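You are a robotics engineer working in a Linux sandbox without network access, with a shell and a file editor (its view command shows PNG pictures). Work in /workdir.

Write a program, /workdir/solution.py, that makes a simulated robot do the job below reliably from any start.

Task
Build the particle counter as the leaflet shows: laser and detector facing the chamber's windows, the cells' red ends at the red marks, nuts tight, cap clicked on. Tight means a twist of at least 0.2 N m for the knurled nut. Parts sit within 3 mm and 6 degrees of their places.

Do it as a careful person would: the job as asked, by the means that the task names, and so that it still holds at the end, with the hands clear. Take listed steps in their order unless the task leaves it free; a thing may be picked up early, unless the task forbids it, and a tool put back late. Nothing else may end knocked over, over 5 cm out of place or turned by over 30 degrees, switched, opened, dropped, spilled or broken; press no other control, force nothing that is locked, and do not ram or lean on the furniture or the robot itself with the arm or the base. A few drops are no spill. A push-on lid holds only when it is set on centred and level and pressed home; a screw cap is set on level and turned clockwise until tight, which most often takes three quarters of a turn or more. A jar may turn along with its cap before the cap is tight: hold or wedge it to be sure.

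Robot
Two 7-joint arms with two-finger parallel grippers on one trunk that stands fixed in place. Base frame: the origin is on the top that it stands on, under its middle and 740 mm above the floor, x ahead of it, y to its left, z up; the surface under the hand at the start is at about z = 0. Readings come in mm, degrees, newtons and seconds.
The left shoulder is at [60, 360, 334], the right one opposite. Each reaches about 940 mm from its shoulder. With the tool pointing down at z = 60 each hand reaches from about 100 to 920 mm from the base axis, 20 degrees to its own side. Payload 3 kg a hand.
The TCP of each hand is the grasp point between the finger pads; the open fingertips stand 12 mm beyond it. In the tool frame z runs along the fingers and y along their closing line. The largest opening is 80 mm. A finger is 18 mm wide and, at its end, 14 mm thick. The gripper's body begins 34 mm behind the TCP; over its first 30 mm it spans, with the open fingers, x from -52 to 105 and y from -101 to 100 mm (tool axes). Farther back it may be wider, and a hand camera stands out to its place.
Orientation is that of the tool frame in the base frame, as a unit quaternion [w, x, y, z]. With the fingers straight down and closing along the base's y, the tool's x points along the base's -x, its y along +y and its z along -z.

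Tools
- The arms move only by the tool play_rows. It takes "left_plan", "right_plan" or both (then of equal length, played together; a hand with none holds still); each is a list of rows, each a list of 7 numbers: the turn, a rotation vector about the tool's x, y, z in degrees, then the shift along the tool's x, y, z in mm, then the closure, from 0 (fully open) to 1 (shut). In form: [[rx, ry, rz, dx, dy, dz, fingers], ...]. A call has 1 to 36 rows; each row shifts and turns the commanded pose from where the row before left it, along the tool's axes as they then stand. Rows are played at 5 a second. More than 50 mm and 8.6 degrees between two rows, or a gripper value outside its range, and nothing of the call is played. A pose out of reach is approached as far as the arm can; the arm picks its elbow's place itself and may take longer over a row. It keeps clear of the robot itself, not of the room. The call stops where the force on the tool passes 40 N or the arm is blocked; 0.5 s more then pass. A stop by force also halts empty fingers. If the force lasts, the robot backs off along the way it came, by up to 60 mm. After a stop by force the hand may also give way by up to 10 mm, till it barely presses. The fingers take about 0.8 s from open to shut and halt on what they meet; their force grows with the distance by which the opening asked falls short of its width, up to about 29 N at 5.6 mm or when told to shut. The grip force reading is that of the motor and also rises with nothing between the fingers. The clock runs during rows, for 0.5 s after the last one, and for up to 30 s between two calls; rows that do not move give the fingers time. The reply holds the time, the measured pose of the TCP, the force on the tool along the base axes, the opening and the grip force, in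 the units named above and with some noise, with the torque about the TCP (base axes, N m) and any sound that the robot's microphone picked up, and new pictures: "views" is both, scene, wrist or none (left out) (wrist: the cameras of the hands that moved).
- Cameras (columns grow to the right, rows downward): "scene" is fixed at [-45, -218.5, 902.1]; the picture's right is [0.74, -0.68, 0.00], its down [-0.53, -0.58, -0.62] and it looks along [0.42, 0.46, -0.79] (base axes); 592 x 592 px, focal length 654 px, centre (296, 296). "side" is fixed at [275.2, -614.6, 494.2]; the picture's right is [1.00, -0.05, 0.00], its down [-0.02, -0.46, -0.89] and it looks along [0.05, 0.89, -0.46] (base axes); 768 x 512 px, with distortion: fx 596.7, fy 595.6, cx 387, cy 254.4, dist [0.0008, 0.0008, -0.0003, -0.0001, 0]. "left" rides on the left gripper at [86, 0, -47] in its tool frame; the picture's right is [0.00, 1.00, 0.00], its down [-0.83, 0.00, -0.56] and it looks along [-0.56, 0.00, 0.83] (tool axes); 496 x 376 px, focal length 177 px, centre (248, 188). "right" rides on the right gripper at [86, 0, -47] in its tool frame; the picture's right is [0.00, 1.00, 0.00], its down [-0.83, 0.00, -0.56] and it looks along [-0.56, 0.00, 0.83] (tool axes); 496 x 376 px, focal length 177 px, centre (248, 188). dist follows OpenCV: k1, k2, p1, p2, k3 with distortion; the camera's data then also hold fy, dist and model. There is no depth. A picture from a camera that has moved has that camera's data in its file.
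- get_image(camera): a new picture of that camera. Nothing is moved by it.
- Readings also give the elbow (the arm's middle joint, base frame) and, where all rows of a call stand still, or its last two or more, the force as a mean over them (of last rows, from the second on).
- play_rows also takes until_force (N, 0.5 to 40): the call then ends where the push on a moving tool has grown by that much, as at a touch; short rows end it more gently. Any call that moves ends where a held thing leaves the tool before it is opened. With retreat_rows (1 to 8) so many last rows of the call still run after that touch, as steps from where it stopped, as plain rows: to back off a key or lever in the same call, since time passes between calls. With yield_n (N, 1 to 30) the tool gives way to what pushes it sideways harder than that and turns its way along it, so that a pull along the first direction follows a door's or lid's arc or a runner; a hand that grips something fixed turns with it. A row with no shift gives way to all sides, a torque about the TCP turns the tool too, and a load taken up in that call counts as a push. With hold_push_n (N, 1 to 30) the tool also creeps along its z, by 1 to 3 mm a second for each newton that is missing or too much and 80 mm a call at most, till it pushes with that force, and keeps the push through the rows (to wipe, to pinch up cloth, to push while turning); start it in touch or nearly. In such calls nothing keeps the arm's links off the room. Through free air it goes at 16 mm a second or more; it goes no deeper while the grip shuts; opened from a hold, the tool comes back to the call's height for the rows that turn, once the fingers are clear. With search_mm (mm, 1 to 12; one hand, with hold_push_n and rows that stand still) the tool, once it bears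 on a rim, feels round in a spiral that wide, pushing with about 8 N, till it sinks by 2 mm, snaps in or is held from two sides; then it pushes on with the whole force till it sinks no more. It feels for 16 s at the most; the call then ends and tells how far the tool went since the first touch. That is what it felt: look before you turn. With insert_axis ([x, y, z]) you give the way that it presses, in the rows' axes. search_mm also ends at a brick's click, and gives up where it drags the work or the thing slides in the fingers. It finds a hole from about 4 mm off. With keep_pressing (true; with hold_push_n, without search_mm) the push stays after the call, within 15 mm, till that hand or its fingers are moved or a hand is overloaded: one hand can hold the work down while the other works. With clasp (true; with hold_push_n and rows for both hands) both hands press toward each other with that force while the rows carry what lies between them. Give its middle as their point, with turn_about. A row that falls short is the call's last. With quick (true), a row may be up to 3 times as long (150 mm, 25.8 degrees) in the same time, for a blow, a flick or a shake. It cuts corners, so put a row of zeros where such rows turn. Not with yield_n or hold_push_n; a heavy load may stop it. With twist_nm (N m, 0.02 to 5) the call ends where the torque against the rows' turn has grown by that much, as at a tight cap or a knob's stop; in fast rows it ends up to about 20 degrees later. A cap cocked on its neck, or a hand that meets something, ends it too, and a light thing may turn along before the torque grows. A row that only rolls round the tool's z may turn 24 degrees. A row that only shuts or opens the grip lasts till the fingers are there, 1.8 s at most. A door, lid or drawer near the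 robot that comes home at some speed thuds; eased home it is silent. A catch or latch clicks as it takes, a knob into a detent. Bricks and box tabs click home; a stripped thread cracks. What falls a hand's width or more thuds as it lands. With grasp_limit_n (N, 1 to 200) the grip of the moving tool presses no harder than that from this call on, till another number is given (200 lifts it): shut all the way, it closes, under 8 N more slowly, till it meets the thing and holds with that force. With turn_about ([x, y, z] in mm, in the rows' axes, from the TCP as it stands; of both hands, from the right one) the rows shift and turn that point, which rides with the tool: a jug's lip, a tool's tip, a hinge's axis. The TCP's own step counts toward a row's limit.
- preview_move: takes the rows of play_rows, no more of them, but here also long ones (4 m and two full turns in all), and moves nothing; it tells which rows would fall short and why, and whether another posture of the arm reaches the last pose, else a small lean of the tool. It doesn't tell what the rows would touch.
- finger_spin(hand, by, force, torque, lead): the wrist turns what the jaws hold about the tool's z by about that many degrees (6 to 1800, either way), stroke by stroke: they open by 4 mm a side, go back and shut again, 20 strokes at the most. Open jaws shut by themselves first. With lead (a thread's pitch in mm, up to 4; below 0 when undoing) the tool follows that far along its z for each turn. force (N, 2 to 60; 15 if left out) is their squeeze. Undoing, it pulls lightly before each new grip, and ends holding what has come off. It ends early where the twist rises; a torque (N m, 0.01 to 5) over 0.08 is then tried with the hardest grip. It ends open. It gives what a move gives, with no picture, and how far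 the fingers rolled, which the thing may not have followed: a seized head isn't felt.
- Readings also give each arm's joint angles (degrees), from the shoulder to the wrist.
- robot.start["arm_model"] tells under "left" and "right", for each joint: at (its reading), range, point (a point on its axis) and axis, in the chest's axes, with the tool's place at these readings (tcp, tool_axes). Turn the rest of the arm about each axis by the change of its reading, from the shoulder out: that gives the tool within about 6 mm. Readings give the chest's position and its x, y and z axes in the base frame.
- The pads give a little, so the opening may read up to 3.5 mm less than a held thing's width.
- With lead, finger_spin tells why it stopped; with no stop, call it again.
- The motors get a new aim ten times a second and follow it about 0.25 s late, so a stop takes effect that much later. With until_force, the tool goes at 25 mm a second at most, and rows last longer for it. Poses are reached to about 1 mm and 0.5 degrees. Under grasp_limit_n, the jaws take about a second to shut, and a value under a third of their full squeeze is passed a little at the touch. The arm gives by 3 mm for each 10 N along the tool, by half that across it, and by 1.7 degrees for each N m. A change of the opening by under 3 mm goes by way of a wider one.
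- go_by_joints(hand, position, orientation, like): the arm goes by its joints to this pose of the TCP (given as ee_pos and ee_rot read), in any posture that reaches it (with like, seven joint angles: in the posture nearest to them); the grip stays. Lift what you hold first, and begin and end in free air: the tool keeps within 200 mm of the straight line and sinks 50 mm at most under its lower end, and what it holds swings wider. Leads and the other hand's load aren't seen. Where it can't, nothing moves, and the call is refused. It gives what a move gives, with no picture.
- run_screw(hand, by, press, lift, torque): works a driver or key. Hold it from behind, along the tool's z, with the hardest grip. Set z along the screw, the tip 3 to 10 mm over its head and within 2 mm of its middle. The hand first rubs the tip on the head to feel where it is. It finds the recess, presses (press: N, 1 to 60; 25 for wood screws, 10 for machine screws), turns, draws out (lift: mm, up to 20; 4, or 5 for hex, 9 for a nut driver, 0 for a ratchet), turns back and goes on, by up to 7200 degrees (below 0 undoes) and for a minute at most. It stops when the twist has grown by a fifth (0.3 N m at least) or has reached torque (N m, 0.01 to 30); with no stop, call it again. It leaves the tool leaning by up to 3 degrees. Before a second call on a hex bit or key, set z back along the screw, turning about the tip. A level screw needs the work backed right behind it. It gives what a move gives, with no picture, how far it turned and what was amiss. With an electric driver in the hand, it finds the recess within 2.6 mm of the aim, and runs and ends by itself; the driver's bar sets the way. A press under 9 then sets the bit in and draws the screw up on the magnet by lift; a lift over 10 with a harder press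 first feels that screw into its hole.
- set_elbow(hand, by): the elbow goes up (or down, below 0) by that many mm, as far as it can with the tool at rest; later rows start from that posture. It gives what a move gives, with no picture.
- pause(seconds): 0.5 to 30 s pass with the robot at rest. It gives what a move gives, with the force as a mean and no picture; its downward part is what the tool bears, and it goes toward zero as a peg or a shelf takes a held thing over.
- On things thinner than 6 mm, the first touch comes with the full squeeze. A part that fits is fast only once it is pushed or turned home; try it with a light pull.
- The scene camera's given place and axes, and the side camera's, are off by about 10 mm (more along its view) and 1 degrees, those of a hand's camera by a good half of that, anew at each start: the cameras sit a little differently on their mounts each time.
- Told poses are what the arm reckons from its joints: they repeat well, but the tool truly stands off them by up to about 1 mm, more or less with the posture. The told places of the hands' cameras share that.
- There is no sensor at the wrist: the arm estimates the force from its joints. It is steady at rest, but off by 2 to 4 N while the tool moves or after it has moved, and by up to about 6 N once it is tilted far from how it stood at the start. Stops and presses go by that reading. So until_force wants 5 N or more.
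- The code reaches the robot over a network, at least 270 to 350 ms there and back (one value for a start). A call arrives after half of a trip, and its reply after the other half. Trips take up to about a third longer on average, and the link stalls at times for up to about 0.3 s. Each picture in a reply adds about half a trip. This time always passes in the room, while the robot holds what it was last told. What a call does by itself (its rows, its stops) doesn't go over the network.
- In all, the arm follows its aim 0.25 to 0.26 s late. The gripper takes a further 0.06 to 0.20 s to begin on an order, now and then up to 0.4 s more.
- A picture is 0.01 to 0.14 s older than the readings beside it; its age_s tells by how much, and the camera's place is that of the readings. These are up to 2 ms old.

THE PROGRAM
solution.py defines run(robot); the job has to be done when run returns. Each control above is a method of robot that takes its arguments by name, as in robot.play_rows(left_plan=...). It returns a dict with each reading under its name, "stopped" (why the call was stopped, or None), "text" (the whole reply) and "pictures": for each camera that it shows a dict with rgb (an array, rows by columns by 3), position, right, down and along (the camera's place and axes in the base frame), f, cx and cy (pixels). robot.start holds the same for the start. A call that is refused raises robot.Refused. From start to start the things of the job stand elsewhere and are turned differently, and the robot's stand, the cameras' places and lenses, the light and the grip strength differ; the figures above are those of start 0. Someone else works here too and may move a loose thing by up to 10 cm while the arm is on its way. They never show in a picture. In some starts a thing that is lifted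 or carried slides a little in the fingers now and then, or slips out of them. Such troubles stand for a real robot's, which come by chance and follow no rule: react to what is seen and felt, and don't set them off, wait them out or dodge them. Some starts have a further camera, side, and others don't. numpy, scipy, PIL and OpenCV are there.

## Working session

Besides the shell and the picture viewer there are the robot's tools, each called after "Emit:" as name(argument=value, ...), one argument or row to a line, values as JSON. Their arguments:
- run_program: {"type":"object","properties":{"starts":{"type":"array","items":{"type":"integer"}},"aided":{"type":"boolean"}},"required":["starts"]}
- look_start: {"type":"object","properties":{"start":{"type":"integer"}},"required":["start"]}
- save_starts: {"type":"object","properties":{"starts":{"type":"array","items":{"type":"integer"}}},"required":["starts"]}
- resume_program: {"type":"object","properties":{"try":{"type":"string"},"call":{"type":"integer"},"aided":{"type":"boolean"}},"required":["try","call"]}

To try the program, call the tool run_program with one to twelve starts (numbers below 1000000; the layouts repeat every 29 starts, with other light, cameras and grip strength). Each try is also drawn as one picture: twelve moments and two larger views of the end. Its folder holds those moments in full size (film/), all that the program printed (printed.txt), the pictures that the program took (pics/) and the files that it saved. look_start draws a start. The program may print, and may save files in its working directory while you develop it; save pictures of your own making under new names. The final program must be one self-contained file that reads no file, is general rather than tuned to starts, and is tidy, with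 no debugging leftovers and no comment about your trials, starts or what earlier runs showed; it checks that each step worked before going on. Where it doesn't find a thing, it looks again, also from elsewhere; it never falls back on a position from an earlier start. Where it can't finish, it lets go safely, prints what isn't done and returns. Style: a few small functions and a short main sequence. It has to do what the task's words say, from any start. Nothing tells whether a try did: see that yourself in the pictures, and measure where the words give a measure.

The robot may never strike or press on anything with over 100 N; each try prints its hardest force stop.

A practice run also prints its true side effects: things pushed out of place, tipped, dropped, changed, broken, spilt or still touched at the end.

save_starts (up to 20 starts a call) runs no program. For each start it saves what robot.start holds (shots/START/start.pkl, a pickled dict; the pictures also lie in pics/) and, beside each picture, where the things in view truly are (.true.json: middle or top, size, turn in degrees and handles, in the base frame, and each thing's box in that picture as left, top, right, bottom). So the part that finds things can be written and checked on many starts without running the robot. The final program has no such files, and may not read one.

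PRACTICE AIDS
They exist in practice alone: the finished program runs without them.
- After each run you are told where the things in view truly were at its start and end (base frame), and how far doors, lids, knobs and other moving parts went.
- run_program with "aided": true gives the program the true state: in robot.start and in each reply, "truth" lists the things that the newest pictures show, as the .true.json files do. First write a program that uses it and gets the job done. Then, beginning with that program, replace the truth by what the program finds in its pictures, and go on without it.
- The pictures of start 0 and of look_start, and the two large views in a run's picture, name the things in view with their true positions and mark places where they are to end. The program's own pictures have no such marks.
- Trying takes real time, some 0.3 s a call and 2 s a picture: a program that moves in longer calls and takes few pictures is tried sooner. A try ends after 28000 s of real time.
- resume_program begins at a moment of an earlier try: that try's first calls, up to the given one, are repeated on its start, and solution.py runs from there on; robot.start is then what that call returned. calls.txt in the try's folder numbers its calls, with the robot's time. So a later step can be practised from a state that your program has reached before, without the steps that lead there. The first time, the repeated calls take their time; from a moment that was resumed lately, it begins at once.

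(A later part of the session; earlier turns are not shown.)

```bash
cd /workdir && cat src/e_plan.py src/f0_grip.py
```

```text
# ---------------------------------------------------------------- room to move

LIFT = 55


def rough(pose):
    return tuple((pose[:3] * (10, 10, 10, 0.06)).round().flat)


class Room:
    """The free room of one arm among the things, the walls and the other arm."""

    def __init__(self, arm, other, things, plate):
        self.arm, self.other, self.known = arm, other, {}
        points = np.vstack([apply(thing.pose, thing.shape.points) for thing in things])
        self.tree = cKDTree(points[points[:, Z] > 20])
        points = np.vstack([points, *(apply(thing.pose, KEEP_OFF.points) for thing in things if thing.shape is ARM_FOOT)])
        self.points = np.array(points.T, np.float32, order="C")
        self.walls = plate.pose[:2, 3] + (BENCH_BACK, BENCH_END)
        self.slabs = [thing.shape.planes[0] @ inv(thing.pose) for thing in things if thing.shape in (PLATE, LEAFLET)]

    def around(self, pose):
        """The same room, for a hand that stays near that place."""
        room = copy.copy(self)
        room.points = within(self.points, pose[:3, 3] - (220, 220, pose[Z, 3] - 0.5), pose[:3, 3] + 220)
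        return room

    def hand_gap(self, pose, boxes, below=0.0):
        return self.hand_gaps(pose, boxes, below).min()

    def hand_gaps(self, pose, boxes, below=0.0):
        """Room round each box of the hand; what lies lower than its lowest point by more than below doesn't count."""
        reach = apply(pose, corners(boxes))
        near = within(self.points, reach.min(0) - (20, 20, below), reach.max(0) + 20)
        near = np.float32(pose[:3, :3].T) @ (near - np.float32(pose[:3, 3:]))
        near = within(near, boxes[:, 0].min(0) - 20, boxes[:, 1].max(0) + 20)
        gaps = np.minimum(box_distance(boxes, near), 20) - 2 * (boxes[:, 1, Z] < -25)
        sunk = reach[:, Z].min() < 0 or any((slab[:, :3] @ reach.T + slab[:, 3:]).max(0).min() < 0 for slab in self.slabs)
        return np.minimum(gaps, -1 if sunk else (self.walls - reach[:, :2]).min() - 3)

    def arm_gaps(self, joints):
        """Least room round the arm's links, for rows of joint angles."""
        spheres = self.arm.links(joints)[1]
        centres, radii = spheres[:, LINKS, :3], spheres[:, LINKS, 3]
        room = np.min([self.tree.query(centres, distance_upper_bound=110)[0], (self.walls - centres[..., :2]).min(-1),
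                       centres[..., Z] - 30], 0) - radii
        return np.min([room.min(1), sphere_gaps(spheres[:, FAR_END], spheres[:, NEAR_END]) - 6,
                       sphere_gaps(spheres[:, MOVING], self.other) - 6], 0).clip(None, 50)

    def posture(self, pose, near=None, pull=200):
        """The cost and joint angles of the best clear posture for the pose."""
        joints = self.arm.postures(pose)
        if not len(joints):
            return np.inf, None
        cost = self.arm.strain(joints) + (0 if near is None else (np.abs(joints - near).max(1) / pull) ** 2)
        joints, cost = joints[np.argsort(cost)[:80]], np.sort(cost)[:80]
        gaps = self.arm_gaps(joints)
        cost = np.where(gaps > 0, cost + (np.minimum(gaps - 25, 0) / 15) ** 2, np.inf)
        return cost.min(), joints[cost.argmin()] if np.isfinite(cost.min()) else None

    def working_posture(self, pose):
        """The cost and joint angles of a posture over the pose, from which the tool can go straight down to it."""
        key = rough(pose)
            strain, joints = self.posture(shift(z=LIFT) @ pose, self.arm.joints)
            if strain < 30:
                strain = max(strain, self.posture(pose, joints, 15)[0] - 0.5)
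            failures = sum(max(np.divide(gap(pose, other), (20, 18))) < 1 for other in self.arm.failed)
            self.known[key] = strain + 6 * failures, joints

    def gap_at(self, joints, boxes):
        return min(self.arm_gaps(joints)[0], self.hand_gap(self.arm.links(joints)[0][0], boxes, 20))

    def is_clear(self, start, goal, boxes):
        """Whether the arm can go straight from one posture to the other."""
        line = np.linspace(start, goal, int(np.abs(goal - start).max() / 4) + 4)
        arm, poses = self.arm_gaps(line), self.arm.links(line)[0]
        lowest = (poses[:, Z, :3] @ corners(boxes).T).min(1) + poses[:, Z, 3]
        if arm.min() < min(arm[0] - 3, arm[-1] - 3, 15) or lowest.min() < min(lowest[0], lowest[-1], 75) - 8:
            return False
        ends = np.minimum([self.hand_gap(pose, boxes, 20) for pose in poses[[0, -1]]], 12) - 1.5
        away = [norm(poses[:, :3, 3] - pose[:3, 3]) / 10 + end for pose, end in zip(poses[[0, -1]], ends)]
        wanted = np.minimum(np.min(away, 0), 15)
        return all(self.hand_gap(pose, boxes, 20) > gap_ for pose, gap_ in zip(poses[1:-1], wanted[1:-1]))

    def exits(self, joints, boxes):
        """The posture, and those above and in front of it that can be reached straight from it."""
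        pose, inward = self.arm.links(joints)[0][0], np.sign(self.arm.shoulder[Y])
        steps = [(0, 0, 50), (0, 0, 120), (0, 0, 220), (-80, 0, 120), (90, 0, 30), (150, 0, 130), (120, 120 * inward, 90)]
        moved = [self.posture(shift(*step) @ pose, joints, 25)[1] for step in steps
                 if self.hand_gap(shift(*step) @ pose, boxes, 20) > 3]
        return [[]] + [[via] for via in moved if via is not None and self.is_clear(joints, via, boxes)]

    def routes(self, start, goal, boxes):
        """Clear lists of postures from the start to the goal, the shortest first."""
        if self.is_clear(start, goal, boxes):
            yield [goal]
        high = [np.r_[joints[0], PARKED[1:6], joints[6]] for joints in (start, goal)]
        ends = list(itertools.product(self.exits(start, boxes), self.exits(goal, boxes)))
        for middle in [], [(high[0] + high[1]) / 2], high, [PARKED]:
            if any(self.gap_at(via, boxes) < 10 for via in middle):
                continue
            ways = [([start, *a][-1:] + middle + [*b, goal][:1], a + middle + b + [goal]) for a, b in ends]
            ways.sort(key=lambda way: np.sum(np.abs(np.diff([start, *way[1]], axis=0))[:, :6].max(1) + 10))
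            clear = (way for across, way in ways
                     if len(way) > 1 and all(self.is_clear(*leg, boxes) for leg in zip(across, across[1:])))
            yield from itertools.islice(clear, 2)
        yield from itertools.islice(self.detours(start, goal, boxes), 2)

    def detours(self, start, goal, boxes):
        """Routes from two random trees of postures that grow toward each other."""
        random, trees = np.random.default_rng(0), ([[start]], [[goal]])
        for near, far in [trees, trees[::-1]] * 500:
            target = PARKED + random.normal(size=7) * (70, 40, 50, 40, 70, 50, 100)
            way = min(near, key=lambda way: norm(way[-1] - target) + 300 * random.random())
            step = unit(unit(target - way[-1]) + random.normal(size=7) / 4) * random.choice((10, 25, 60))
            via = np.clip(way[-1] + step, *(self.arm.limits + (5, -5)).T)
            if self.gap_at(via, boxes) > min(self.gap_at(way[-1], boxes), 15) and self.is_clear(way[-1], via, boxes):
                near.append([*way, via])
                meeting = min(far, key=lambda other: norm(other[-1] - via))
                if self.is_clear(via, meeting[-1], boxes):
                    yield self.shortened([*way, via, *meeting[::-1]][::1 if near is trees[0] else -1], boxes)

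    def shortened(self, way, boxes):
        """The postures after the first, without those that can be skipped."""
        if len(way) < 2:
            return []
        k = next(k for k in range(len(way) - 1, 0, -1) if k == 1 or self.is_clear(way[0], way[k], boxes))
        return [way[k], *self.shortened(way[k:], boxes)]

    def travel(self, joints, pose, boxes):
        """Brings the arm into the posture, which gives the pose, by a clear way."""
        for _ in range(2):
            start = self.arm.joints
            for way in self.routes(start, joints, boxes):
                if all(self.leg(via, pose if via is joints else None) for via in way):
                    return
                if start is not self.arm.joints:
                    break
        raise NoWay("the %s arm finds no way" % self.arm.side)

    def leg(self, joints, pose=None, splits=4):
        """One straight way of the joints; the robot takes a wide curve only in pieces, and a tight one only by rows."""
        pose = self.arm.links(joints)[0][0] if pose is None else pose
        way = self.arm.links(np.linspace(self.arm.joints, joints, 9))[0][:, :3, 3]
        if way[:, Z].min() > way[[0, -1], Z].min() - 40 and norm(way - np.linspace(way[0], way[-1], 9)).max() < 190:
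            with contextlib.suppress(self.arm.robot.Refused):
                self.arm.swing(joints, pose)
                return True
        if np.abs(joints - self.arm.joints).max() < 25:
            return self.arm.slide(pose, 80)
        return splits > 0 and self.leg((self.arm.joints + joints) / 2, None, splits - 1) and self.leg(joints, pose, splits - 1)

    def reach(self, options, boxes):
        """Goes to the best of several (cost, pose) that it can reach; tells whether it did."""
        ranked = []
        for cost, pose in sorted(options, key=lambda option: option[0]):
            if len(ranked) > 2 and cost > sorted(entry[0] for entry in ranked)[2]:
                break
            strain, joints = self.posture(pose, self.arm.joints)
            if strain < 7 and self.hand_gap(pose, boxes, 20) > 10:
                ranked.append((cost + strain, joints, pose))
        for _, joints, pose in sorted(ranked, key=lambda entry: entry[0])[:3]:
            with contextlib.suppress(NoWay):
                self.travel(joints, pose, boxes)
                return True
        return False


def viewpoints(arm, point, distance, azimuth, dip, leeway=75):
    """(cost, tool pose) for looking at the point, about from that direction."""
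    return [((swing / 30) ** 2 + (tilt / 12) ** 2 + (farther / 50) ** 2,
             shift(*point) @ turn(Z, azimuth + swing) @ turn(Y, dip + tilt) @ shift(-distance - farther)
             @ turn(Y, 90) @ turn(Z, 90) @ inv(arm.mount))
            for swing in range(-leeway, leeway + 1, 15) for tilt in (-24, -12, 0, 12) for farther in (0, 50, 100)]


# ---------------------------------------------------------------- grips
# Pairs of faces that the pads can hold: their middle, the part's axis that runs from one to the other,
# their distance, and their half extents across that axis.

FACES = {
    "chamber": [((0, 0, 23), axis, 44 + 2 * (axis == Z), 21, 21) for axis in (X, Y, Z)],
    "laser": [((0, 0, 18), X, 25.6, 17, 17), ((0, -4.1, 24), Y, 43.8, 5, 5), ((0, 0, 18), Z, 36, 12, 17)],
    **{name: [((0, 0, 32), X, 34, 4, 10), ((0, 0, 38), Y, 8, 12, 4), ((0, 0, 21), Z, 42, 17, 4)] for name in RACK_PLACES},
    "sleeve": [((0, 0, 17.1), Y, 26, 0, 5.6), ((0, 0, 11.4), Z, 22.8, 6, 6)],
    "jet": [((0, 0, 19.4), Y, 15.6, 0, 5.9), ((0, 0, 20), Z, 40, 2, 2)],
    "cap": [((0, 0, 7), Y, 13.8, 0, 7)],
    "cell": [((0, 0, 9), X, 17.8, 12, 0), ((0, 0, 9), Y, 64, 5, 5)],
    "spacer": [((0, 0, 7), Y, 14.8, 0, 7)],
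    "capsule": [((0, 0, 30), Y, 24.3, 0, 13), ((0, 0, 27.5), Z, 55, 2, 2)],
    "pump": [((0, 0, 13), X, 43.7, 11, 13), ((0, 0, 13), Y, 23.7, 16, 13), ((9.2, 0, 22), Z, 43.8, 8, 8)],
    "board": [((9, 0, 6.6), Y, 33.8, 10.7, 5.1), ((9, 5, 6.6), X, 21.4, 8, 5.1)],
    "nut": [((0, 0, 10), Y, 26.7, 0, 4), ((0, 0, 7), Z, 14.1, 6, 6)],
}

Grip = collections.namedtuple("Grip", "cost pose width face most")
Stop = collections.namedtuple("Stop", "cost pose opening joints")
Plan = collections.namedtuple("Plan", "cost arm grip start end")


def covered(face, poses):
    """The share of a face's points that the pads cover, for tool poses."""
    u, _, z = np.moveaxis((face - poses[..., None, :3, 3]) @ poses[..., :3, :3], -1, 0)
    return (ndtr(8.5 - np.abs(u)) * ndtr(9 - np.abs(z - 2.5))).mean(-1)


def grips_on(middle, axis, width, *extents):
    """Grips on a pair of faces from all round: the best for each depth, as far as the pads still hold."""
    frame = shift(*middle) @ (turn(Z, 90), np.eye(4), turn(X, 90))[axis]
    face = apply(frame, np.array([(u, 0, z) for u, z in itertools.product(*(np.linspace(-e, e, 11) for e in extents))]))
    offsets = np.array([[shift(aside, 0, -back) for aside in (0, -3, 3, -6, 6)] for back in np.arange(0, 33, 1.5)])
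    leans = np.add.outer([0, 90, 180, 270], [0, 15, 25, 35, 45, 55, 65, 75]).ravel()
    poses = (frame @ turn(Y, leans) @ DOWN)[:, None, None] @ offsets
    most = covered(face, poses).max()
    held = covered(face, poses) / most
    costs = 6 * (1 - held) ** 2 + 0.05 * np.arange(5) + 0.002 * np.abs(offsets[..., Z, 3] + 12) + 2.5 * (width < 10)
    useful = (held > 0.2) & (costs <= costs.min(-1, keepdims=True) + np.ptp(extents) * 0.1 * (np.arange(5) > 2))
    return [Grip(cost, pose, width, face, most) for cost, pose in zip(costs[useful], poses[useful])]


def is_clear_of(shape, grip):
    return box_distance(hand_boxes(grip.width + 3), apply(inv(grip.pose), shape.edge_points).T).min() > 0.8


@functools.lru_cache(None)
def grips(kind):
    """The ways to hold a part, as tool poses in its frame."""
    shape, found = SHAPES[kind], []
    for face in FACES[kind]:
        turned = inv(shift(*face[0])) @ shape.symmetries @ shift(*face[0])
        flips = HALF[:1 if (turned[:, face[1], face[1]] < -0.99).any() else 2]
        found += [grip._replace(pose=grip.pose @ flip) for grip in grips_on(*face) for flip in flips]
    return [grip for grip in found if is_clear_of(shape, grip)]


def variants(shape, pose):
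    """The poses that look like this one; a round part is first rolled about its axis till its x is level."""
    if len(shape.symmetries) <= 2:
        return pose @ shape.symmetries
    rolled = pose @ shape.symmetries[:360]
    step = 15 if np.ptp(rolled[:, Z, X]) < 0.5 else 9
    return rolled[np.argmin(np.abs(rolled[:, Z, X]) - 0.02 * rolled[:, X, X])] @ shape.symmetries[::step]


def slant(poses):
    """How awkwardly tool poses lean."""
    usable = (poses[..., Z, Z] < -0.36) & (np.abs(poses[..., Z, Y]) < 0.47)
    return np.where(usable, (1 + poses[..., Z, Z]) * 9 + 16 * poses[..., Z, Y] ** 2, np.inf)


def working_gaps(room, pose, width):
    """The room round the fingers and round the whole hand, as it comes down to the pose and shuts."""
    boxes = hand_boxes(width + 5, width)
    gaps = room.hand_gaps(shift(z=-1.2) @ pose, boxes)
    if gaps[:6].min() > -1 and gaps.min() > -4:
        gaps = np.minimum(gaps, room.hand_gaps(shift(z=LIFT) @ pose, boxes))
    return gaps[:6].min(), gaps.min()


def stops(room, poses, width, most, limit, least=0.3):
    """The tool poses at which the hand has room to work, the cheapest first; the body's margin may be used up."""
    found = []
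    for cost, pose in zip(slant(poses), poses):
        if cost < limit:
            fingers, hand = working_gaps(room, pose, width)
            if min(fingers, hand + 3) > least:
                cost += max(1 - hand / 7, 0) ** 2 * 3 + max(-hand, 0) * 2
                found.append(Stop(cost, pose, min(width + np.clip(2.5 + fingers, 5, most), 80), None))
    return sorted(found, key=lambda stop: stop.cost)


def tight_grips(room, kind, start):
    """For a part that is hemmed in: grips between the listed ones, shifted and turned for the most room."""
    shape, random, found = SHAPES[kind], np.random.default_rng(0), []
    starts = variants(shape, start)

    def ease(place, grip):
        fingers, hand = working_gaps(room, place @ grip.pose, grip.width)
        return min(fingers, hand + 2, 30 * (covered(grip.face, grip.pose) / grip.most - 0.2), 30 - slant(place @ grip.pose))

    seeds = [(place, grip) for grip in grips(kind)[::2] for place in starts[slant(starts @ grip.pose) < 30]]
    seeds = {tuple((2 * (place @ grip.pose)[:3, Z]).round()) + ((place @ grip.pose)[Z, X] > 0,): (place, grip)
             for place, grip in sorted(seeds, key=lambda seed: ease(*seed))}
    for best in sorted(seeds.values(), key=lambda seed: -ease(*seed))[:10]:
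        for scale in np.geomspace(2, 0.4, 8):
            place, grip = best
            turns = np.int32(random.normal(size=40) * 3 * scale) % 360 * (len(shape.symmetries) > 2)
            steps = random.normal(size=(40, 6)) * (1, 0, 1, 0, 2, 0) * scale
            best = max(best, *((place @ shape.symmetries[k], grip._replace(pose=grip.pose @ motion(step)))
                               for k, step in zip(turns, steps)), key=lambda seed: ease(*seed))
        place, grip = best
        if ease(place, grip) > 0 and is_clear_of(shape, grip):
            found.append(grip._replace(cost=0, pose=inv(starts[0]) @ place @ grip.pose))
    return found


def best_stop(room, options, limit):
    """The cheapest stop, counting the arm's posture over it and at it."""
    best = Stop(limit, None, None, None)
    for stop in options:
        if stop.cost < best.cost:
            strain, joints = room.working_posture(stop.pose)
            if stop.cost + strain < best.cost:
                best = stop._replace(cost=stop.cost + strain, joints=joints)
    return best


def all_variants(kind, poses):
    return np.vstack([variants(SHAPES[kind], pose) for pose in poses])


def best_plan(rooms, kind, start, goals, ways, limit=25):
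    """The arm, the grip and the tool poses that bring a part from its start to one of the goals."""
    starts, ends = all_variants(kind, [start]), all_variants(kind, goals)
    here, there = rooms[0].around(start), rooms[0].around(goals[0])
    ranked = [(grip.cost + slant(starts @ grip.pose).min() + slant(ends @ grip.pose).min(), grip) for grip in ways]
    best, enough = Plan(limit, None, None, None, None), limit
    for least, grip in sorted(ranked, key=lambda entry: entry[0]):
        if least > enough:
            break
        last = stops(there, ends @ grip.pose, grip.width, 12, best.cost - grip.cost)
        first = last and stops(here, starts @ grip.pose, grip.width, 20, best.cost - grip.cost - last[0].cost)
        for room in rooms if first else []:
            begin = best_stop(room, first, best.cost - grip.cost - last[0].cost)
            if begin.joints is not None:
                end = best_stop(room, last, best.cost - grip.cost - begin.cost)
                if end.joints is not None:
                    best = Plan(grip.cost + begin.cost + end.cost, room.arm, grip, begin, end)
                    enough = min(enough, (least + best.cost - 0.5) / 2)
    return best if best.arm else None
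```

```bash
cd /workdir && cat src/g0_survey.py src/i_nuts.py src/k_run.py
```

```text
# ---------------------------------------------------------------- the bench

SEARCH_ORDER = ["cell 1", "cell 2", "board", "pump", "nut 1", "nut 2", "rack", "chamber", "laser", "sleeve", "tray", "stand",
                "capsule", "spacer 1", "spacer 2", "cap", "jet"]


def kind_of(name):
    return name.rstrip(" 12")


def shape_of(name):
    return {"rack": FULL_RACK, "stand": STAND, "tray": TRAY, **SHAPES}[kind_of(name)]


def square(point, reach):
    return [(value - reach, value + reach) for value in point[:2]]


class Bench:
    """The two arms, and where everything stands."""

    def __init__(self, robot):
        self.arms = [Arm(robot, side) for side in ("left", "right")]
        self.plate, self.moves = Thing(PLATE, shift(370, 2000)), collections.Counter()
        self.things = {"post": Thing(POST, np.eye(4)),
                       **{arm.side: Thing(ARM_FOOT, shift(*arm.shoulder[:2])) for arm in self.arms}}

    def others(self, *names):
        return [thing for name, thing in self.things.items() if name not in names]

    def room(self, arm, *without):
        """The arm's room while the other one is parked."""
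        return Room(arm, self.arms[arm is self.arms[0]].links(PARKED)[1][0], self.others(*without), self.plate)

    def park(self, arm):
        if not arm.is_parked:
            self.room(arm).travel(PARKED, arm.links(PARKED)[0][0], hand_boxes(arm.opening))

    def look(self, arm, options):
        """A list with the picture from the best of the (cost, pose) options; empty if none can be reached."""
        with contextlib.suppress(Trouble):
            self.park(self.arms[arm is self.arms[0]])
            if self.room(arm).reach(options, hand_boxes(arm.opening)):
                return [arm.picture()]
        return []

    def area(self):
        return (20, 640), (self.plate.pose[Y, 3] - 525, self.plate.pose[Y, 3] + 540)

    def overview(self):
        """Finds the base plate and the leaflet from high up."""
        views = []
        for arm, y in zip(self.arms, (200, -200)):
            views += self.look(arm, [(0, shift(400, y, 330) @ turn(Y, 15) @ DOWN)])
        self.plate.pose, score = find_plate(views)
        if score < 0.5:
            raise Trouble("the base plate was not found")
        self.things.update(plate=self.plate, neighbour=Thing(NEXT_KIT, self.plate.pose))
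        self.things["leaflet"] = find_leaflet(views, self.plate, self.others())
        return views

    def calibrate(self, arm):
        """Looks at the base plate from all round, to learn the camera's mount and the arm's offset."""
        views, side = [], np.sign(arm.shoulder[Y])
        for y, z, yaw, lean in [(100, 170, 0, 0), (-100, 170, 0, 0), (0, 95, -80, 0), (0, 95, 0, 0), (0, 95, 80, 0),
                                (100, 130, -90, 40), (0, 95, -165, 0)]:
            views += self.look(arm, [((swing / 20) ** 2 + (nearer / 25) ** 2, self.plate.pose @ shift(-20, side * (y + nearer), z)
                                      @ turn(Z, side * yaw + swing) @ turn(Y, lean) @ DOWN)
                                     for swing in range(-40, 41, 20) for nearer in range(0, 200, 25)])
        arm.align(views)
        pose = calibrate(arm, views, self.plate.pose)
        if not any(other.offset.any() for other in self.arms):
            self.plate.pose = shift(*pose[:2, 3]) @ turn(Z, step_of(pose)[5])
        arm.shift_frame(self.plate.pose[:3, 3] - pose[:3, 3])
        return views

    def sweep(self, arm):
        """Pictures of the arm's half of the bench."""
        views, side = [], np.sign(arm.shoulder[Y])
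        for x, y, azimuth in [(470, 330, 0), (330, 400, -70), (170, 340, -150), (170, 110, -150), (170, 200, -70)]:
            point = (x, self.plate.pose[Y, 3] + side * y, 0)
            views += self.look(arm, viewpoints(arm, point, 270, side * azimuth, 75))
        return views

    def survey(self):
        views = self.overview()
        for arm in self.arms[::-1]:
            views += self.calibrate(arm) + self.sweep(arm)
        self.find_all(views)
        for name in SEARCH_ORDER:
            thing = self.things[name]
            log(name, "surveyed", thing.score, thing.middle, thing.pose[Z, Z])
            if name in SEATS and (thing.score < 0.4 or thing.pose[Z, Z] < 0.99):
                self.locate(name)

    def find_all(self, views):
        """Finds all things; a doubtful match waits till the plain ones have taken their places."""
        self.things["leaflet"] = find_leaflet(views[:2], self.plate, self.others("leaflet"))
        self.things["neighbour"].pose = self.plate.pose
        pending = [(name, 0.35) for name in SEARCH_ORDER]
        for name, enough in pending:
            thing = self.search(name, views, self.area(), shape_of(name) in SLENDER or enough < 0)[0]
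            if thing.score < enough:
                pending.append((name, -1))
                continue
            self.things[name] = thing
            if name == "tray":
                pending += [(cell, -1) for cell in ("cell 1", "cell 2") if norm(self.things.get(cell, thing).middle - thing.middle) < 40]
            if name == "rack":
                thing.shape = RACK
                self.things.update({lens: Thing(SHAPES[lens], thing.pose @ place) for lens, place in RACK_PLACES.items()})

    def handiest(self, point):
        """The arms, the one that is nearer or already at work first."""
        return sorted(self.arms, key=lambda arm: norm(arm.shoulder - point) + 150 * arm.is_parked)

    def views_of(self, point, distance):
        """Pictures of a place from three sides."""
        views = []
        for arm in self.handiest(point):
            for azimuth in (0, 100, -100) if len(views) < 2 else ():
                views += self.look(arm, viewpoints(arm, point, distance, azimuth, 56))
        return views

    def search(self, name, views, area, any_side=True):
        for view in views:
            view.expect(self.others(name))
        return search(views, shape_of(name), self.others(name), area, any_side and name in SEATS) if views else []

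    def leads(self, name):
        """Where a part may be: at its last place, near that, or anywhere."""
        point = self.things[name].middle
        yield point
        yield from [thing.middle for thing in self.search(name, self.views_of(point, 280), square(point, 160))[:2]]
        views = self.views_of(self.plate.middle, 250) + self.sweep(self.arms[0]) + self.sweep(self.arms[1])
        yield from [thing.middle for thing in self.search(name, views, self.area())[:4]]

    def locate(self, name):
        """Finds a part anew, however it lies, and measures it from close by."""
        thing, found = self.things[name], []
        for point in self.leads(name):
            views = self.views_of(point, 170)
            tries = self.search(name, views, square(point, 45))[:1] + [thing] * (not found)
            if views and tries:
                found.append(measure(views, tries, self.others(name)))
                for view in views: log(name, "located", found[-1].score, found[-1].middle, found[-1].pose[Z, :3], view=view, thing=found[-1])
            if found and best_of(found).score > 0.3:
                break
        if not found or best_of(found).score < 0.2:
            raise Trouble("the %s was not found" % name)
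        self.things[name] = best = best_of(found)
        best.refound = thing.refound + 1 if norm(best.middle - thing.middle) < 3 else 0
        if name == "cap" or name == "jet" and best.pose[Z, Z] < 0.7:
            flipped = best.pose @ shift(*2 * best.shape.middle) @ turn(X, 180)
            best.pose = max(best.pose, flipped, key=lambda pose: self.bore_at(name, pose))

    def bore_at(self, name, pose):
        """How plainly a close look shows a dark hole where a part with that pose has its bore; 0 if it can't be had."""
        (mouth, radius), others = BORES[name], self.others(name)
        rings = (mouth @ turn(Z, np.arange(0, 360, 30)) @ np.array([[shift(radius)], [shift(1)]]))[..., :3, 3]
        (x, y, up), place = (pose @ mouth)[:3, Z], (pose @ mouth)[:3, 3]
        heading, dip, leeway = np.degrees(np.arctan2(-y, -x)), 42 + 25 * up, 45 if up < 0.7 else 180
        for arm in self.handiest(place) if up > -0.7 else ():
            for view in self.look(arm, viewpoints(arm, place, 140, heading, dip, leeway)):
                view.expect(others)
                points = apply(fitted([view], SHAPES[name], pose, others).pose, rings)
                rim, hole = np.median(sample(view.tints, view.pixels(points))[..., 2], 1)
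                log(name, "end", rim - hole, view.evidence(points, WOOD)[1].all(), view=view, thing=Thing(SHAPES[name], pose))
                if view.evidence(points, WOOD)[1].all():
                    return rim - hole - 0.2
        return 0

    def seat(self, name):
        return self.plate.pose @ shift(*SEATS[name])

    def free_spots(self, name):
        """Places on the table with room all round, the handiest first."""
        x, y = np.meshgrid(np.arange(230, 560, 20), np.arange(*self.area()[1], 20))
        places = np.c_[x.ravel(), y.ravel()]
        taken = np.vstack([apply(thing.pose, thing.shape.points) for thing in self.others(name)])
        room = cKDTree(taken[taken[:, Z] < 150, :2]).query(places)[0] - self.things[name].shape.radius
        cost = (norm(places - self.things[name].middle[:2]) + norm(places - self.plate.middle[:2])) / 8 - np.minimum(room, 70)
        tall = np.r_[taken[taken[:, Z] > 60, :2], np.c_[x[0], 0 * x[0] + self.area()[1][1]]]
        cost += np.maximum(130 - cKDTree(tall).query(places)[0], 0)
        cost += sum(np.maximum(290 - norm(places - arm.shoulder[:2]), 0) for arm in self.arms)
        found = []
        for place in places[room > 25][np.argsort(cost[room > 25])]:
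            if len(found) < 4 and all(norm(place - other) > 100 for other in found):
                found.append(place)
        return [shift(*place) for place in found]


# ---------------------------------------------------------------- nuts

OPEN_ON_NUT, TIGHT = 33, 0.2


def turning_stops(room, seat):
    """(sweep, stop) for an upright hand on a nut: how far it has room to turn, about each heading."""
    poses = seat @ turn(Z, np.arange(0, 360, 2)) @ shift(z=13.5) @ DOWN
    clear = [room.hand_gap(pose, hand_boxes(OPEN_ON_NUT, 26)) > 1.5 for pose in poses]
    sweeps = np.minimum(4 * ndimage.distance_transform_edt(np.tile(clear, 3))[180:360] - 4, 66)
    return [(sweep, best_stop(room, [Stop(200 / sweep, pose, OPEN_ON_NUT, None)], 40))
            for sweep, pose in zip(sweeps, poses) if sweep >= 8]


def strokes(arm, centre, sweep, count, twist):
    """Turns the nut clockwise in strokes about the centre pose; tells whether it stood against that twist."""
    arm.open_to(OPEN_ON_NUT)
    arm.slide(centre @ turn(Z, -sweep / 2), 60)
    steps, opened = int(np.ceil(sweep / 22)), arm.closure
    rolls = [0, *[sweep / steps / 2] * 2 * steps, 0, 0, *[-sweep / steps] * steps, 0]
    closures = [1] * (2 * steps + 2) + [opened] * (steps + 2)
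    rows = [[0, 0, float(roll), 0, 0, 0, closure] for roll, closure in zip(rolls, closures)]
    reply = arm.read(arm.robot.play_rows(**{arm.side + "_plan": rows * min(count, 36 // len(rows))}, twist_nm=twist))
    arm.aim = arm.pose
    arm.open_to(OPEN_ON_NUT)
    log("strokes", count, twist, reply["stopped"], arm.force, step_of(inv(centre) @ arm.pose))
    return "torque" in (reply["stopped"] or "")


def thread_left(bench, name, view):
    """How far the nut still stands above the board."""
    others = bench.others(name)
    view.expect(others)
    nut = best_of(fitted([view], SHAPES["nut"], shift(z=-down) @ bench.seat(name), others, (0.4, 0.4, 4, 0, 0, 0))
                  for down in (0, THREAD / 2, THREAD))
    log(name, "thread", nut.score, nut.pose[Z, 3], view=view, thing=nut)
    if nut.score < 0.15:
        raise Lost(name)
    bench.things[name] = nut
    return nut.pose[Z, 3] - bench.seat(name)[Z, 3] + THREAD


def tighten(bench, name):
    """Runs the nut down till it stands against the twist asked for; tells whether it is then seen on the board."""
    options = [(stop.cost, sweep, stop, arm) for arm in bench.arms
               for sweep, stop in turning_stops(bench.room(arm, name).around(bench.seat(name)), bench.seat(name))
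               if stop.joints is not None]
    if not options:
        raise Trouble("no hand has room to turn the %s" % name)
    _, sweep, stop, arm = min(options, key=lambda option: option[0])
    log(name, "turn", arm.side, sweep, stop.cost, stop.pose[:2, X])
    view = approach(bench, arm, stop)
    thread_left(bench, name, view)
    centre = as_seen(bench, view, stop.pose)
    if not arm.slide(centre, 25, until_force=10):
        raise NoWay("the hand does not get down to the %s" % name)
    tight = False
    for _ in range(32):
        if strokes(arm, centre, sweep, 5, TIGHT):
            for _ in range(2):
                strokes(arm, centre, min(sweep, 22), 1, 2 * TIGHT)
            tight = strokes(arm, centre, min(sweep, 22), 1, TIGHT)
            if tight:
                break
    arm.slide(shift(z=LIFT) @ centre, 60)
    return thread_left(bench, name, arm.picture()) < 2.5 and tight


# ---------------------------------------------------------------- the job

def run(robot):
    bench, undone = Bench(robot), list(SEATS)
    try:
        bench.survey()
        for name in SEATS:
            with contextlib.suppress(Trouble):
                persist(bench, clear_away, name)
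        for name in SEATS:
            persist(bench, install, name)
            if kind_of(name) == "nut":
                persist(bench, tighten, name)
            undone.remove(name)
    except (Trouble, robot.Refused) as trouble:
        print("Not done: %s (%s)." % (", ".join(undone), trouble))
    with contextlib.suppress(Trouble, robot.Refused):
        let_go(bench)
        for arm in bench.arms:
            bench.park(arm)
```

```bash
cd /workdir && cat src/h_do.py; cat dev/logger.py; cat dev/t70.py
```

```text
# ---------------------------------------------------------------- handling

STILL = np.zeros(6)


def confirm(bench, name, view):
    """Measures a part anew where it is thought to be."""
    thing, others = bench.things[name], bench.others(name)
    view.expect(others)
    found = polish([view], thing, others)
    log(name, "seen", found.score, step_of(inv(thing.pose) @ thing.shape.nearest(found.pose, thing.pose)), view=view, thing=found)
    if found.score + 0.15 * thing.refound < min(0.25, 0.5 * thing.score):
        raise Lost(name)
    thing.pose = thing.shape.nearest(found.pose, thing.pose)


def as_seen(bench, view, pose):
    """A pose on the base plate, shifted as the plate is in this picture."""
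    plate = Thing(PLATE, bench.plate.pose)
    fit([view], plate, bench.others("plate"), (1, 1, 1, 0.1, 0.1, 0.2), (2.5, 1.5))
    return shift(*(plate.pose @ inv(bench.plate.pose) @ pose - pose)[:2, 3]) @ pose


def hover(bench, arm, stop, boxes, *without):
    """Brings the tool over the stop."""
    pose = shift(z=LIFT) @ stop.pose
    bench.park(bench.arms[arm is bench.arms[0]])
    try:
        if max(gap(arm.pose, pose)) > 12 or not arm.slide(pose):
            bench.room(arm, *without).travel(stop.joints, pose, boxes)
    except NoWay:
        arm.failed.append(stop.pose)
        raise


def approach(bench, arm, stop):
    """Brings the empty hand over the stop, and gives its picture from there."""
    arm.open_to(stop.opening)
    hover(bench, arm, stop, hand_boxes(stop.opening))
    return arm.picture()


class Hold:
    """A part in a hand."""

    def __init__(self, bench, name, plan):
        self.bench, self.name, self.thing = bench, name, bench.things[name]
        self.arm, self.width, self.pose = plan.arm, plan.grip.width, inv(plan.grip.pose)
        self.rest, self.end, self.clicked = self.thing.pose, plan.end, False

    def check(self):
        """Follows the part while the fingers show that it is between them; if it has left them, it may lie below."""
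        self.thing.pose = self.arm.pose @ self.pose
        self.clicked |= "snap" in self.arm.reply["text"]
        if not -4 < self.arm.opening - self.width < 2.5:
            log(self.name, "not in the hand", self.arm.opening - self.width)
            below = [pose for pose in (self.rest, self.bench.seat(self.name)) if norm((pose - self.thing.pose)[:2, 3]) < 25]
            self.thing.pose = [*below, self.thing.pose][0]
            raise Lost(self.name)

    def take(self, stop):
        """Grips the part and lifts it; tells whether it lay close enough to where the grip was planned for."""
        arm, before = self.arm, self.thing.pose
        confirm(self.bench, self.name, approach(self.bench, arm, stop))
        grasp = self.thing.pose @ inv(before) @ stop.pose
        if max(np.divide(gap(grasp, stop.pose), (3, 5))) > 1:
            return False
        arrived = arm.slide(grasp, 25, until_force=10)
        log(self.name, arm.side, "down", arm.reply["stopped"], step_of(inv(grasp) @ arm.pose), "slant", grasp[Z, Z])
        if not arrived:
            arm.failed.append(stop.pose)
            raise Lost(self.name)
        arm.open_to(0)
        self.pose = motion(step_of(inv(arm.pose) @ grasp) * (1, 0, 1, 0, 1, 0)) @ self.pose
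        log(self.name, "shut", arm.opening - self.width, step_of(inv(grasp) @ arm.pose), arm.force)
        self.check()
        arm.slide(shift(z=LIFT) @ grasp, 60)
        log(self.name, "lifted", arm.reply["stopped"], arm.opening - self.width)
        self.check()
        return True

    def differs(self, pose):
        """Whether a pose in the hand is another one than the known one; its depth in the picture is too unsure to count."""
        known, seen = apply(self.pose, self.thing.shape.middle), apply(pose, self.thing.shape.middle)
        return norm(np.cross(seen - known, unit(known - self.arm.mount[:3, 3]))) > 2 or gap(pose, self.pose)[1] > 6

    def look(self):
        """Sees whether the part has slid down or swung between the pads; gives the picture, or None if it plainly has."""
        view, others = self.arm.picture(), self.bench.others(self.name)
        self.check()
        view.expect(others)
        tool, poses = view.pose @ inv(self.arm.mount), [self.pose]
        for down, tilt in itertools.product((0, 4), (0, -10, 10)):
            thing = Thing(self.thing.shape, tool @ shift(*down * -tool[Z, :3]) @ turn(Y, tilt) @ self.pose)
            fit([view], thing, others, (3, 0.2, 3, 0.2, 8 if tilt else 0, 0.2), axes=tool)
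            poses.append(inv(tool) @ thing.pose)
        found = max(poses, key=lambda pose: support([view], Thing(thing.shape, tool @ pose), others) - 0.15 * self.differs(pose))
        log(self.name, "in hand", *[support([view], Thing(thing.shape, tool @ pose), others) for pose in (*poses[:2], found)], step_of(found @ inv(self.pose)), view=view, thing=Thing(thing.shape, tool @ found))
        if not self.differs(found):
            return view
        log(self.name, "SLID")
        self.pose = found
        return None

    def bring(self, goals):
        """Carries the part over the best of the goals; gives the stop, the goal and a picture."""
        for _ in range(6):
            room = self.bench.room(self.arm, self.name)
            poses = all_variants(kind_of(self.name), goals) @ inv(self.pose)
            stop = best_stop(room, stops(room.around(goals[0]), poses, self.width, 12, 30, -0.9), 30)
            if stop.joints is None:
                break
            body = apply(self.pose, self.thing.shape.corners)
            try:
                hover(self.bench, self.arm, stop, np.vstack([hand_boxes(self.width), [[body.min(0), body.max(0)]]]), self.name)
            except NoWay:
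                continue
            finally:
                self.check()
            view = self.look()
            if view:
                return stop, stop.pose @ self.pose, view
        raise NoWay("the %s cannot be set down as it is held" % self.name)

    def lower(self, goal):
        """Lowers the part till it bears on something; gives how far it is then above the goal."""
        self.arm.slide(shift(z=32) @ goal @ inv(self.pose), 60)
        self.arm.slide(shift(z=-5) @ goal @ inv(self.pose), 15, until_force=8)
        self.check()
        log(self.name, "lowered", self.arm.reply["stopped"], (self.thing.pose - goal)[:3, 3], self.arm.force, heard(self.arm))
        return self.thing.pose[Z, 3] - goal[Z, 3]

    def press(self, goal, force, **options):
        """Pushes the part down; gives how far it is then above the goal."""
        self.arm.play([STILL] * 10, hold_push_n=force, insert_axis=(-self.arm.pose[Z, :3]).tolist(), **options)
        self.arm.aim = self.arm.pose
        self.check()
        log(self.name, "pressed", self.arm.reply["stopped"], (self.thing.pose - goal)[:3, 3], self.arm.force, heard(self.arm))
        return self.thing.pose[Z, 3] - goal[Z, 3]

    def release(self, stop, goal):
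        self.arm.open_to(stop.opening)
        self.arm.slide(shift(z=LIFT) @ self.arm.pose, 80)
        self.thing.pose, self.thing.refound = goal, 0
        confirm(self.bench, self.name, self.arm.picture())

    def set_down(self, choices):
        """Puts the part on the table, at the first list of poses that the arm can get to."""
        for goals in choices:
            with contextlib.suppress(NoWay):
                stop, goal, _ = self.bring(goals)
                self.lower(goal)
                return self.release(stop, self.thing.shape.resting(goal, 0))
        raise Trouble("the %s cannot be set down" % self.name)

    def insert(self):
        """Puts the part into its seat; the cap has to click."""
        for _ in range(3):
            stop, goal, view = self.bring([self.bench.seat(self.name)])
            aim = as_seen(self.bench, view, goal)
            log(self.name, "seat", (aim - goal)[:3, 3], "slant", stop.pose[Z, Z])
            home = self.lower(aim) < 2 or self.press(aim, 12, search_mm=5) < 4
            if self.name == "cap":
                home = self.clicked or self.press(aim, 22) < 3 and self.clicked
            if home:
                return self.release(stop, goal)
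            self.arm.failed.append(stop.pose)
            self.arm.slide(shift(z=LIFT) @ stop.pose, 40)
        raise NoWay("the %s does not go into its seat" % self.name)


def plan_for(bench, name, start, goals, hemmed_in=False):
    rooms, kind = [bench.room(arm, name) for arm in bench.arms], kind_of(name)
    return best_plan(rooms, kind, start, goals, tight_grips(rooms[0].around(start), kind, start) if hemmed_in else grips(kind))


def take(bench, name, goals, hemmed_in=False):
    """Picks the part with a grip that suits one of the goals; None if there is no such grip."""
    for _ in range(10):
        plan = plan_for(bench, name, bench.things[name].pose, goals, hemmed_in)
        if plan is None:
            log(name, "no plan")
            return None
        log(name, "plan", plan.arm.side, plan.grip.cost, plan.start.cost, plan.end.cost)
        hold = Hold(bench, name, plan)
        with contextlib.suppress(NoWay):
            if hold.take(plan.start):
                return hold
    return None


def parking(bench, name):
    """Lists of poses on free spots: upright ones first, then those from which the part can be seated or stood up.

    A small part that has fallen over can be turned only by a hand that stays a little higher."""
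    thing, spots = bench.things[name], bench.free_spots(name)
    ways, levels = rests(thing.shape, True), [shift(z=z) for z in (0, 6, 12, 20) if not z or thing.pose[Z, Z] < 0.7]
    upright = ways[:, Z, Z] > 0.9
    yield from (level @ spot @ ways[upright] for level in levels for spot in spots)
    for spot, is_last_step in itertools.product(spots[:2], (True, False)):
        goals = [bench.seat(name)] if is_last_step else levels[-1] @ spot @ ways[upright]
        poses = [pose for pose in spot @ ways[~upright] if plan_for(bench, name, pose, goals)]
        yield from (level @ np.array(poses) for level in levels if poses)


def move_aside(bench, name, hemmed_in=False):
    """Sets a part on a free spot, upright if possible; tells whether it could be gripped for that."""
    for goals in parking(bench, name):
        hold = take(bench, name, goals, hemmed_in)
        if hold:
            bench.moves[name] += 1
            hold.set_down(itertools.chain([goals], parking(bench, name)))
            return True
    return False


def let_go(bench):
    """Sets down whatever a hand holds, and takes the hands out of the low room."""
    for arm in bench.arms:
        if arm.closure == 1 and arm.opening > 5:
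            arm.slide(shift(z=15 - arm.pose[Z, 3]) @ arm.pose, 25, until_force=8)
        if arm.closure == 1:
            arm.open_to(arm.opening + 6)
        if arm.pose[Z, 3] < 90:
            arm.slide(shift(z=90 - arm.pose[Z, 3]) @ arm.pose, 60)


def persist(bench, step, name):
    """Repeats a step till it tells that it is done, and finds the parts that get lost on the way."""
    for arm in bench.arms:
        arm.failed.clear()
    for _ in range(12):
        try:
            if step(bench, name):
                return
        except Trouble as trouble:
            log(name, "TROUBLE", type(trouble).__name__, trouble)
            let_go(bench)
            bench.locate(trouble.args[0] if isinstance(trouble, Lost) else name)
    raise Trouble("the %s does not get to its place" % name)


def clear_away(bench, name):
    """Moves a part that stands on the base plate, or so close to it that the parts before it would shut it in."""
    thing, later = bench.things[name], copy.copy(bench)
    later.things = bench.things | {other: Thing(shape_of(other), bench.seat(other)) for other in ORDER[:ORDER.index(name)]}
    outside = (np.abs(thing.middle - bench.plate.middle)[:2] - SLAB.corners.max(0)[:2]).max()
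    in_the_way = outside < 3 or outside < 100 and not (plan_for(later, name, thing.pose, [bench.seat(name)])
                                                       or plan_for(later, name, thing.pose, next(parking(later, name))))
    if in_the_way:
        move_aside(bench, name)
    return True


def is_seated(bench, name):
    thing, seat, play = bench.things[name], bench.seat(name), 1.6 if name in RACK_PLACES else 2.5
    return norm(thing.middle - apply(seat, thing.shape.middle)) < play and thing.shape.angle_between(thing.pose, seat) < 5


def make_room(bench, name):
    """Moves the part to a free spot, or else a loose part that stands close to it or to its seat."""
    places = np.array([bench.things[name].middle, bench.seat(name)[:3, 3]])
    apart = {other: norm(places - bench.things[other].middle).min() for other in ORDER[ORDER.index(name):]}
    moves = sorted([(apart[other] + 45 * bench.moves[other], other, False) for other in apart] + [(110, name, True)])
    if not any(move_aside(bench, other, hemmed_in) for cost, other, hemmed_in in moves if cost < 150):
        raise Trouble("the %s cannot be gripped" % name)


def install(bench, name):
    """Brings a part to its seat, by way of a free spot if need be; tells whether it is seen there."""
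    if is_seated(bench, name):
        bench.things[name].pose = bench.seat(name)
        return True
    hold = take(bench, name, [bench.seat(name)])
    if not hold:
        make_room(bench, name)
        return False
    try:
        hold.insert()
    except NoWay:
        hold.arm.failed.append(hold.end.pose)
        hold.set_down(parking(bench, name))
        return False
    if not is_seated(bench, name):
        raise Lost(name)
    return install(bench, name)


import re,pickle,time,traceback
np.set_printoptions(suppress=True,linewidth=200)
_LOG=[]; _T0=time.time()
def _fmt(a):
    if isinstance(a,(np.ndarray,list,tuple)) and len(a) and not isinstance(a[0],str): return '['+' '.join('%.1f'%x for x in np.ravel(a))+']'
    if isinstance(a,(float,np.floating)): return '%.2f'%a
    return re.sub(r'stopped in row \d+ \(\w+ hand\): ','',str(a)).replace('the force on the tool changed by as much as was asked','F')[:40].split(';')[0]
_BENCH=[]
def log(*a,view=None,thing=None):
    t=_BENCH[0].now() if _BENCH else 0
    line='%.0f '%t+' '.join(map(_fmt,a))
    with open('log.txt','a') as f: f.write(line+'\n')
    if view is not None: _LOG.append(dict(line=line,view=view.number,name=a[0],thing=None if thing is None else thing.pose,things={k:t.pose for k,t in _BENCH[0].things.items()}))
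_vi=View.__init__
_VIEWS=[]
_TRUTH=[]
def _init(self,arm,picture):
    _vi(self,arm,picture); self.number=len(_VIEWS); _TRUTH.append(arm.reply.get('truth'))
    _VIEWS.append(dict(png=cv2.imencode('.png',np.uint8(picture['rgb']))[1],told=self.told,arm=arm,opening=self.opening,f=self.focal,t=arm.reply['t'],side=arm.side))
View.__init__=_init
Bench.now=lambda self:max(a.reply['t'] for a in self.arms)
_bi=Bench.__init__
def _binit(self,robot): _bi(self,robot); _BENCH[:]=[self]
Bench.__init__=_binit
def save_state(b,name):
    pickle.dump(dict(things={k:t.pose for k,t in b.things.items()},arms=[dict(offset=a.offset,told_offset=a.told_offset,told_mount=a.told_mount,correction=a.correction,closure=a.closure) for a in b.arms]),open(name,'wb'))
def load_state(b,name):
    S=pickle.load(open(name,'rb')); sh=dict(rack=RACK,leaflet=LEAFLET,neighbour=NEXT_KIT); b.plate.pose=S['things']['plate']; b.things['plate']=b.plate
    for k,p in S['things'].items():
        if k not in b.things: b.things[k]=Thing(sh.get(k) or shape_of(k),p)
    for a,d in zip(b.arms,S['arms']): a.__dict__.update(d); a.read(a.robot.start); a.aim=a.pose
def finish():
    pickle.dump([dict(v,arm=None,pose=shift(*v['arm'].told_offset)@v['told']@v['arm'].correction,mount=v['arm'].mount) for v in _VIEWS],open('views.pkl','wb'))
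    pickle.dump(_LOG,open('log.pkl','wb')); print('real %.0f s, cpu %.0f s'%(time.time()-_T0,time.process_time()))

_sw=Arm.swing
def _swing(self,joints,pose):
    j0=self.joints; res='ok'
    try: _sw(self,joints,pose)
    except self.robot.Refused as e: res='refused '+str(e)[:40].replace(' ','_'); raise
    except Trouble: res='stopped'; log('STOPPED',self.side,j0.round(),joints.round(),self.joints.round()); heard(self); raise
    finally:
        with open('swings.txt','a') as f: f.write(' '.join([self.side]+['%.1f'%x for x in np.r_[j0,joints,self.joints]]+[res])+'\n')
Arm.swing=_swing
def resumed(robot,path):
    robot.start['pictures']={h:robot.get_image(camera=h)['pictures'][h] for h in('left','right')}
    b=Bench(robot); load_state(b,'/workdir/runs/'+path+'.pkl'); return b
def heard(arm):
    extra=[l for l in arm.reply['text'].split('\n') if not l.startswith(('t:','left_','right_','chest','left joints allow','right joints allow')) and 'changed by as much' not in l]
    with open('log.txt','a') as f:
        for l in extra:
            if l.strip(): f.write('      > '+l[:260]+'\n')
    return ''

_fa=Bench.find_all
def _find_all(self,views): _fa(self,views); save_state(self,'found.pkl'); log('found',len(views))
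Bench.find_all=_find_all
_ps=persist
def persist(b,step,name):
    _ps(b,step,name)
    if step is not clear_away: b.arms[0].robot.pause(seconds=0.5); save_state(b,name.replace(' ','')+('t' if step is tighten else '')+'.pkl'); log(name,'DONE',step.__name__)
_sv=Bench.survey
def _survey(self): _sv(self); save_state(self,'survey.pkl'); log('surveyed')
Bench.survey=_survey
_run=run
def run(robot):
    try: _run(robot)
    except Exception: traceback.print_exc(-3)
    finally: finish()
def go_on(robot,path,names):
    b=resumed(robot,path)
    try:
        for name in names:
            persist(b,install,name)
            if kind_of(name)=='nut': persist(b,tighten,name)
    except Exception: traceback.print_exc(-3)
    finally: finish()
exec(open('/workdir/dev/off.py').read())
import multiprocessing as mp
def one(run):
    o=[]; G=collections.defaultdict(list)
    if ' located' not in open(f'runs/{run}/log.txt').read(): return o
    for v in logged(run):
        if ' located' in v.name and v.thing is not None and v.part!='chamber': G[v.name.split()[0],v.part].append(v)
    for k,W in G.items():
        oth=W[0].others; th=W[0].thing
        for v in W: v.expect(oth)
        t=measure(W,[th],oth)
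        if t.score<.25: continue
        T=[fitted(W,t.shape,p,oth) for p in look_alikes(t,True)]; T=[x for x in T if t.shape.angle_between(x.pose,t.pose)>30]
        s=max(T,key=lambda x:x.score,default=None)
        o.append((kind_of(k[1]),run[:3]+run[9:],k[0],t.score,s.score if s else 0,t.pose[Z,Z],s.pose[Z,Z] if s else 0,t.shape.angle_between(t.pose,th.pose)))
    return o
runs=[f.split('/')[-2] for f in sorted(glob.glob('runs/03[4-9]_*/views.pkl')+glob.glob('runs/04*/views.pkl'))]
with mp.Pool() as p: O=sum(p.map(one,runs,1),[])
for k in sorted({o[0] for o in O}):
    print(k,' | '.join('%s@%s %.2f/%.2f u%.0f/%.0f%s'%(*o[1:7],' CH' if o[7]>30 else '') for o in O if o[0]==k and (o[3]-o[4]<.12 or o[7]>30)),'n=%d'%sum(o[0]==k for o in O))
```

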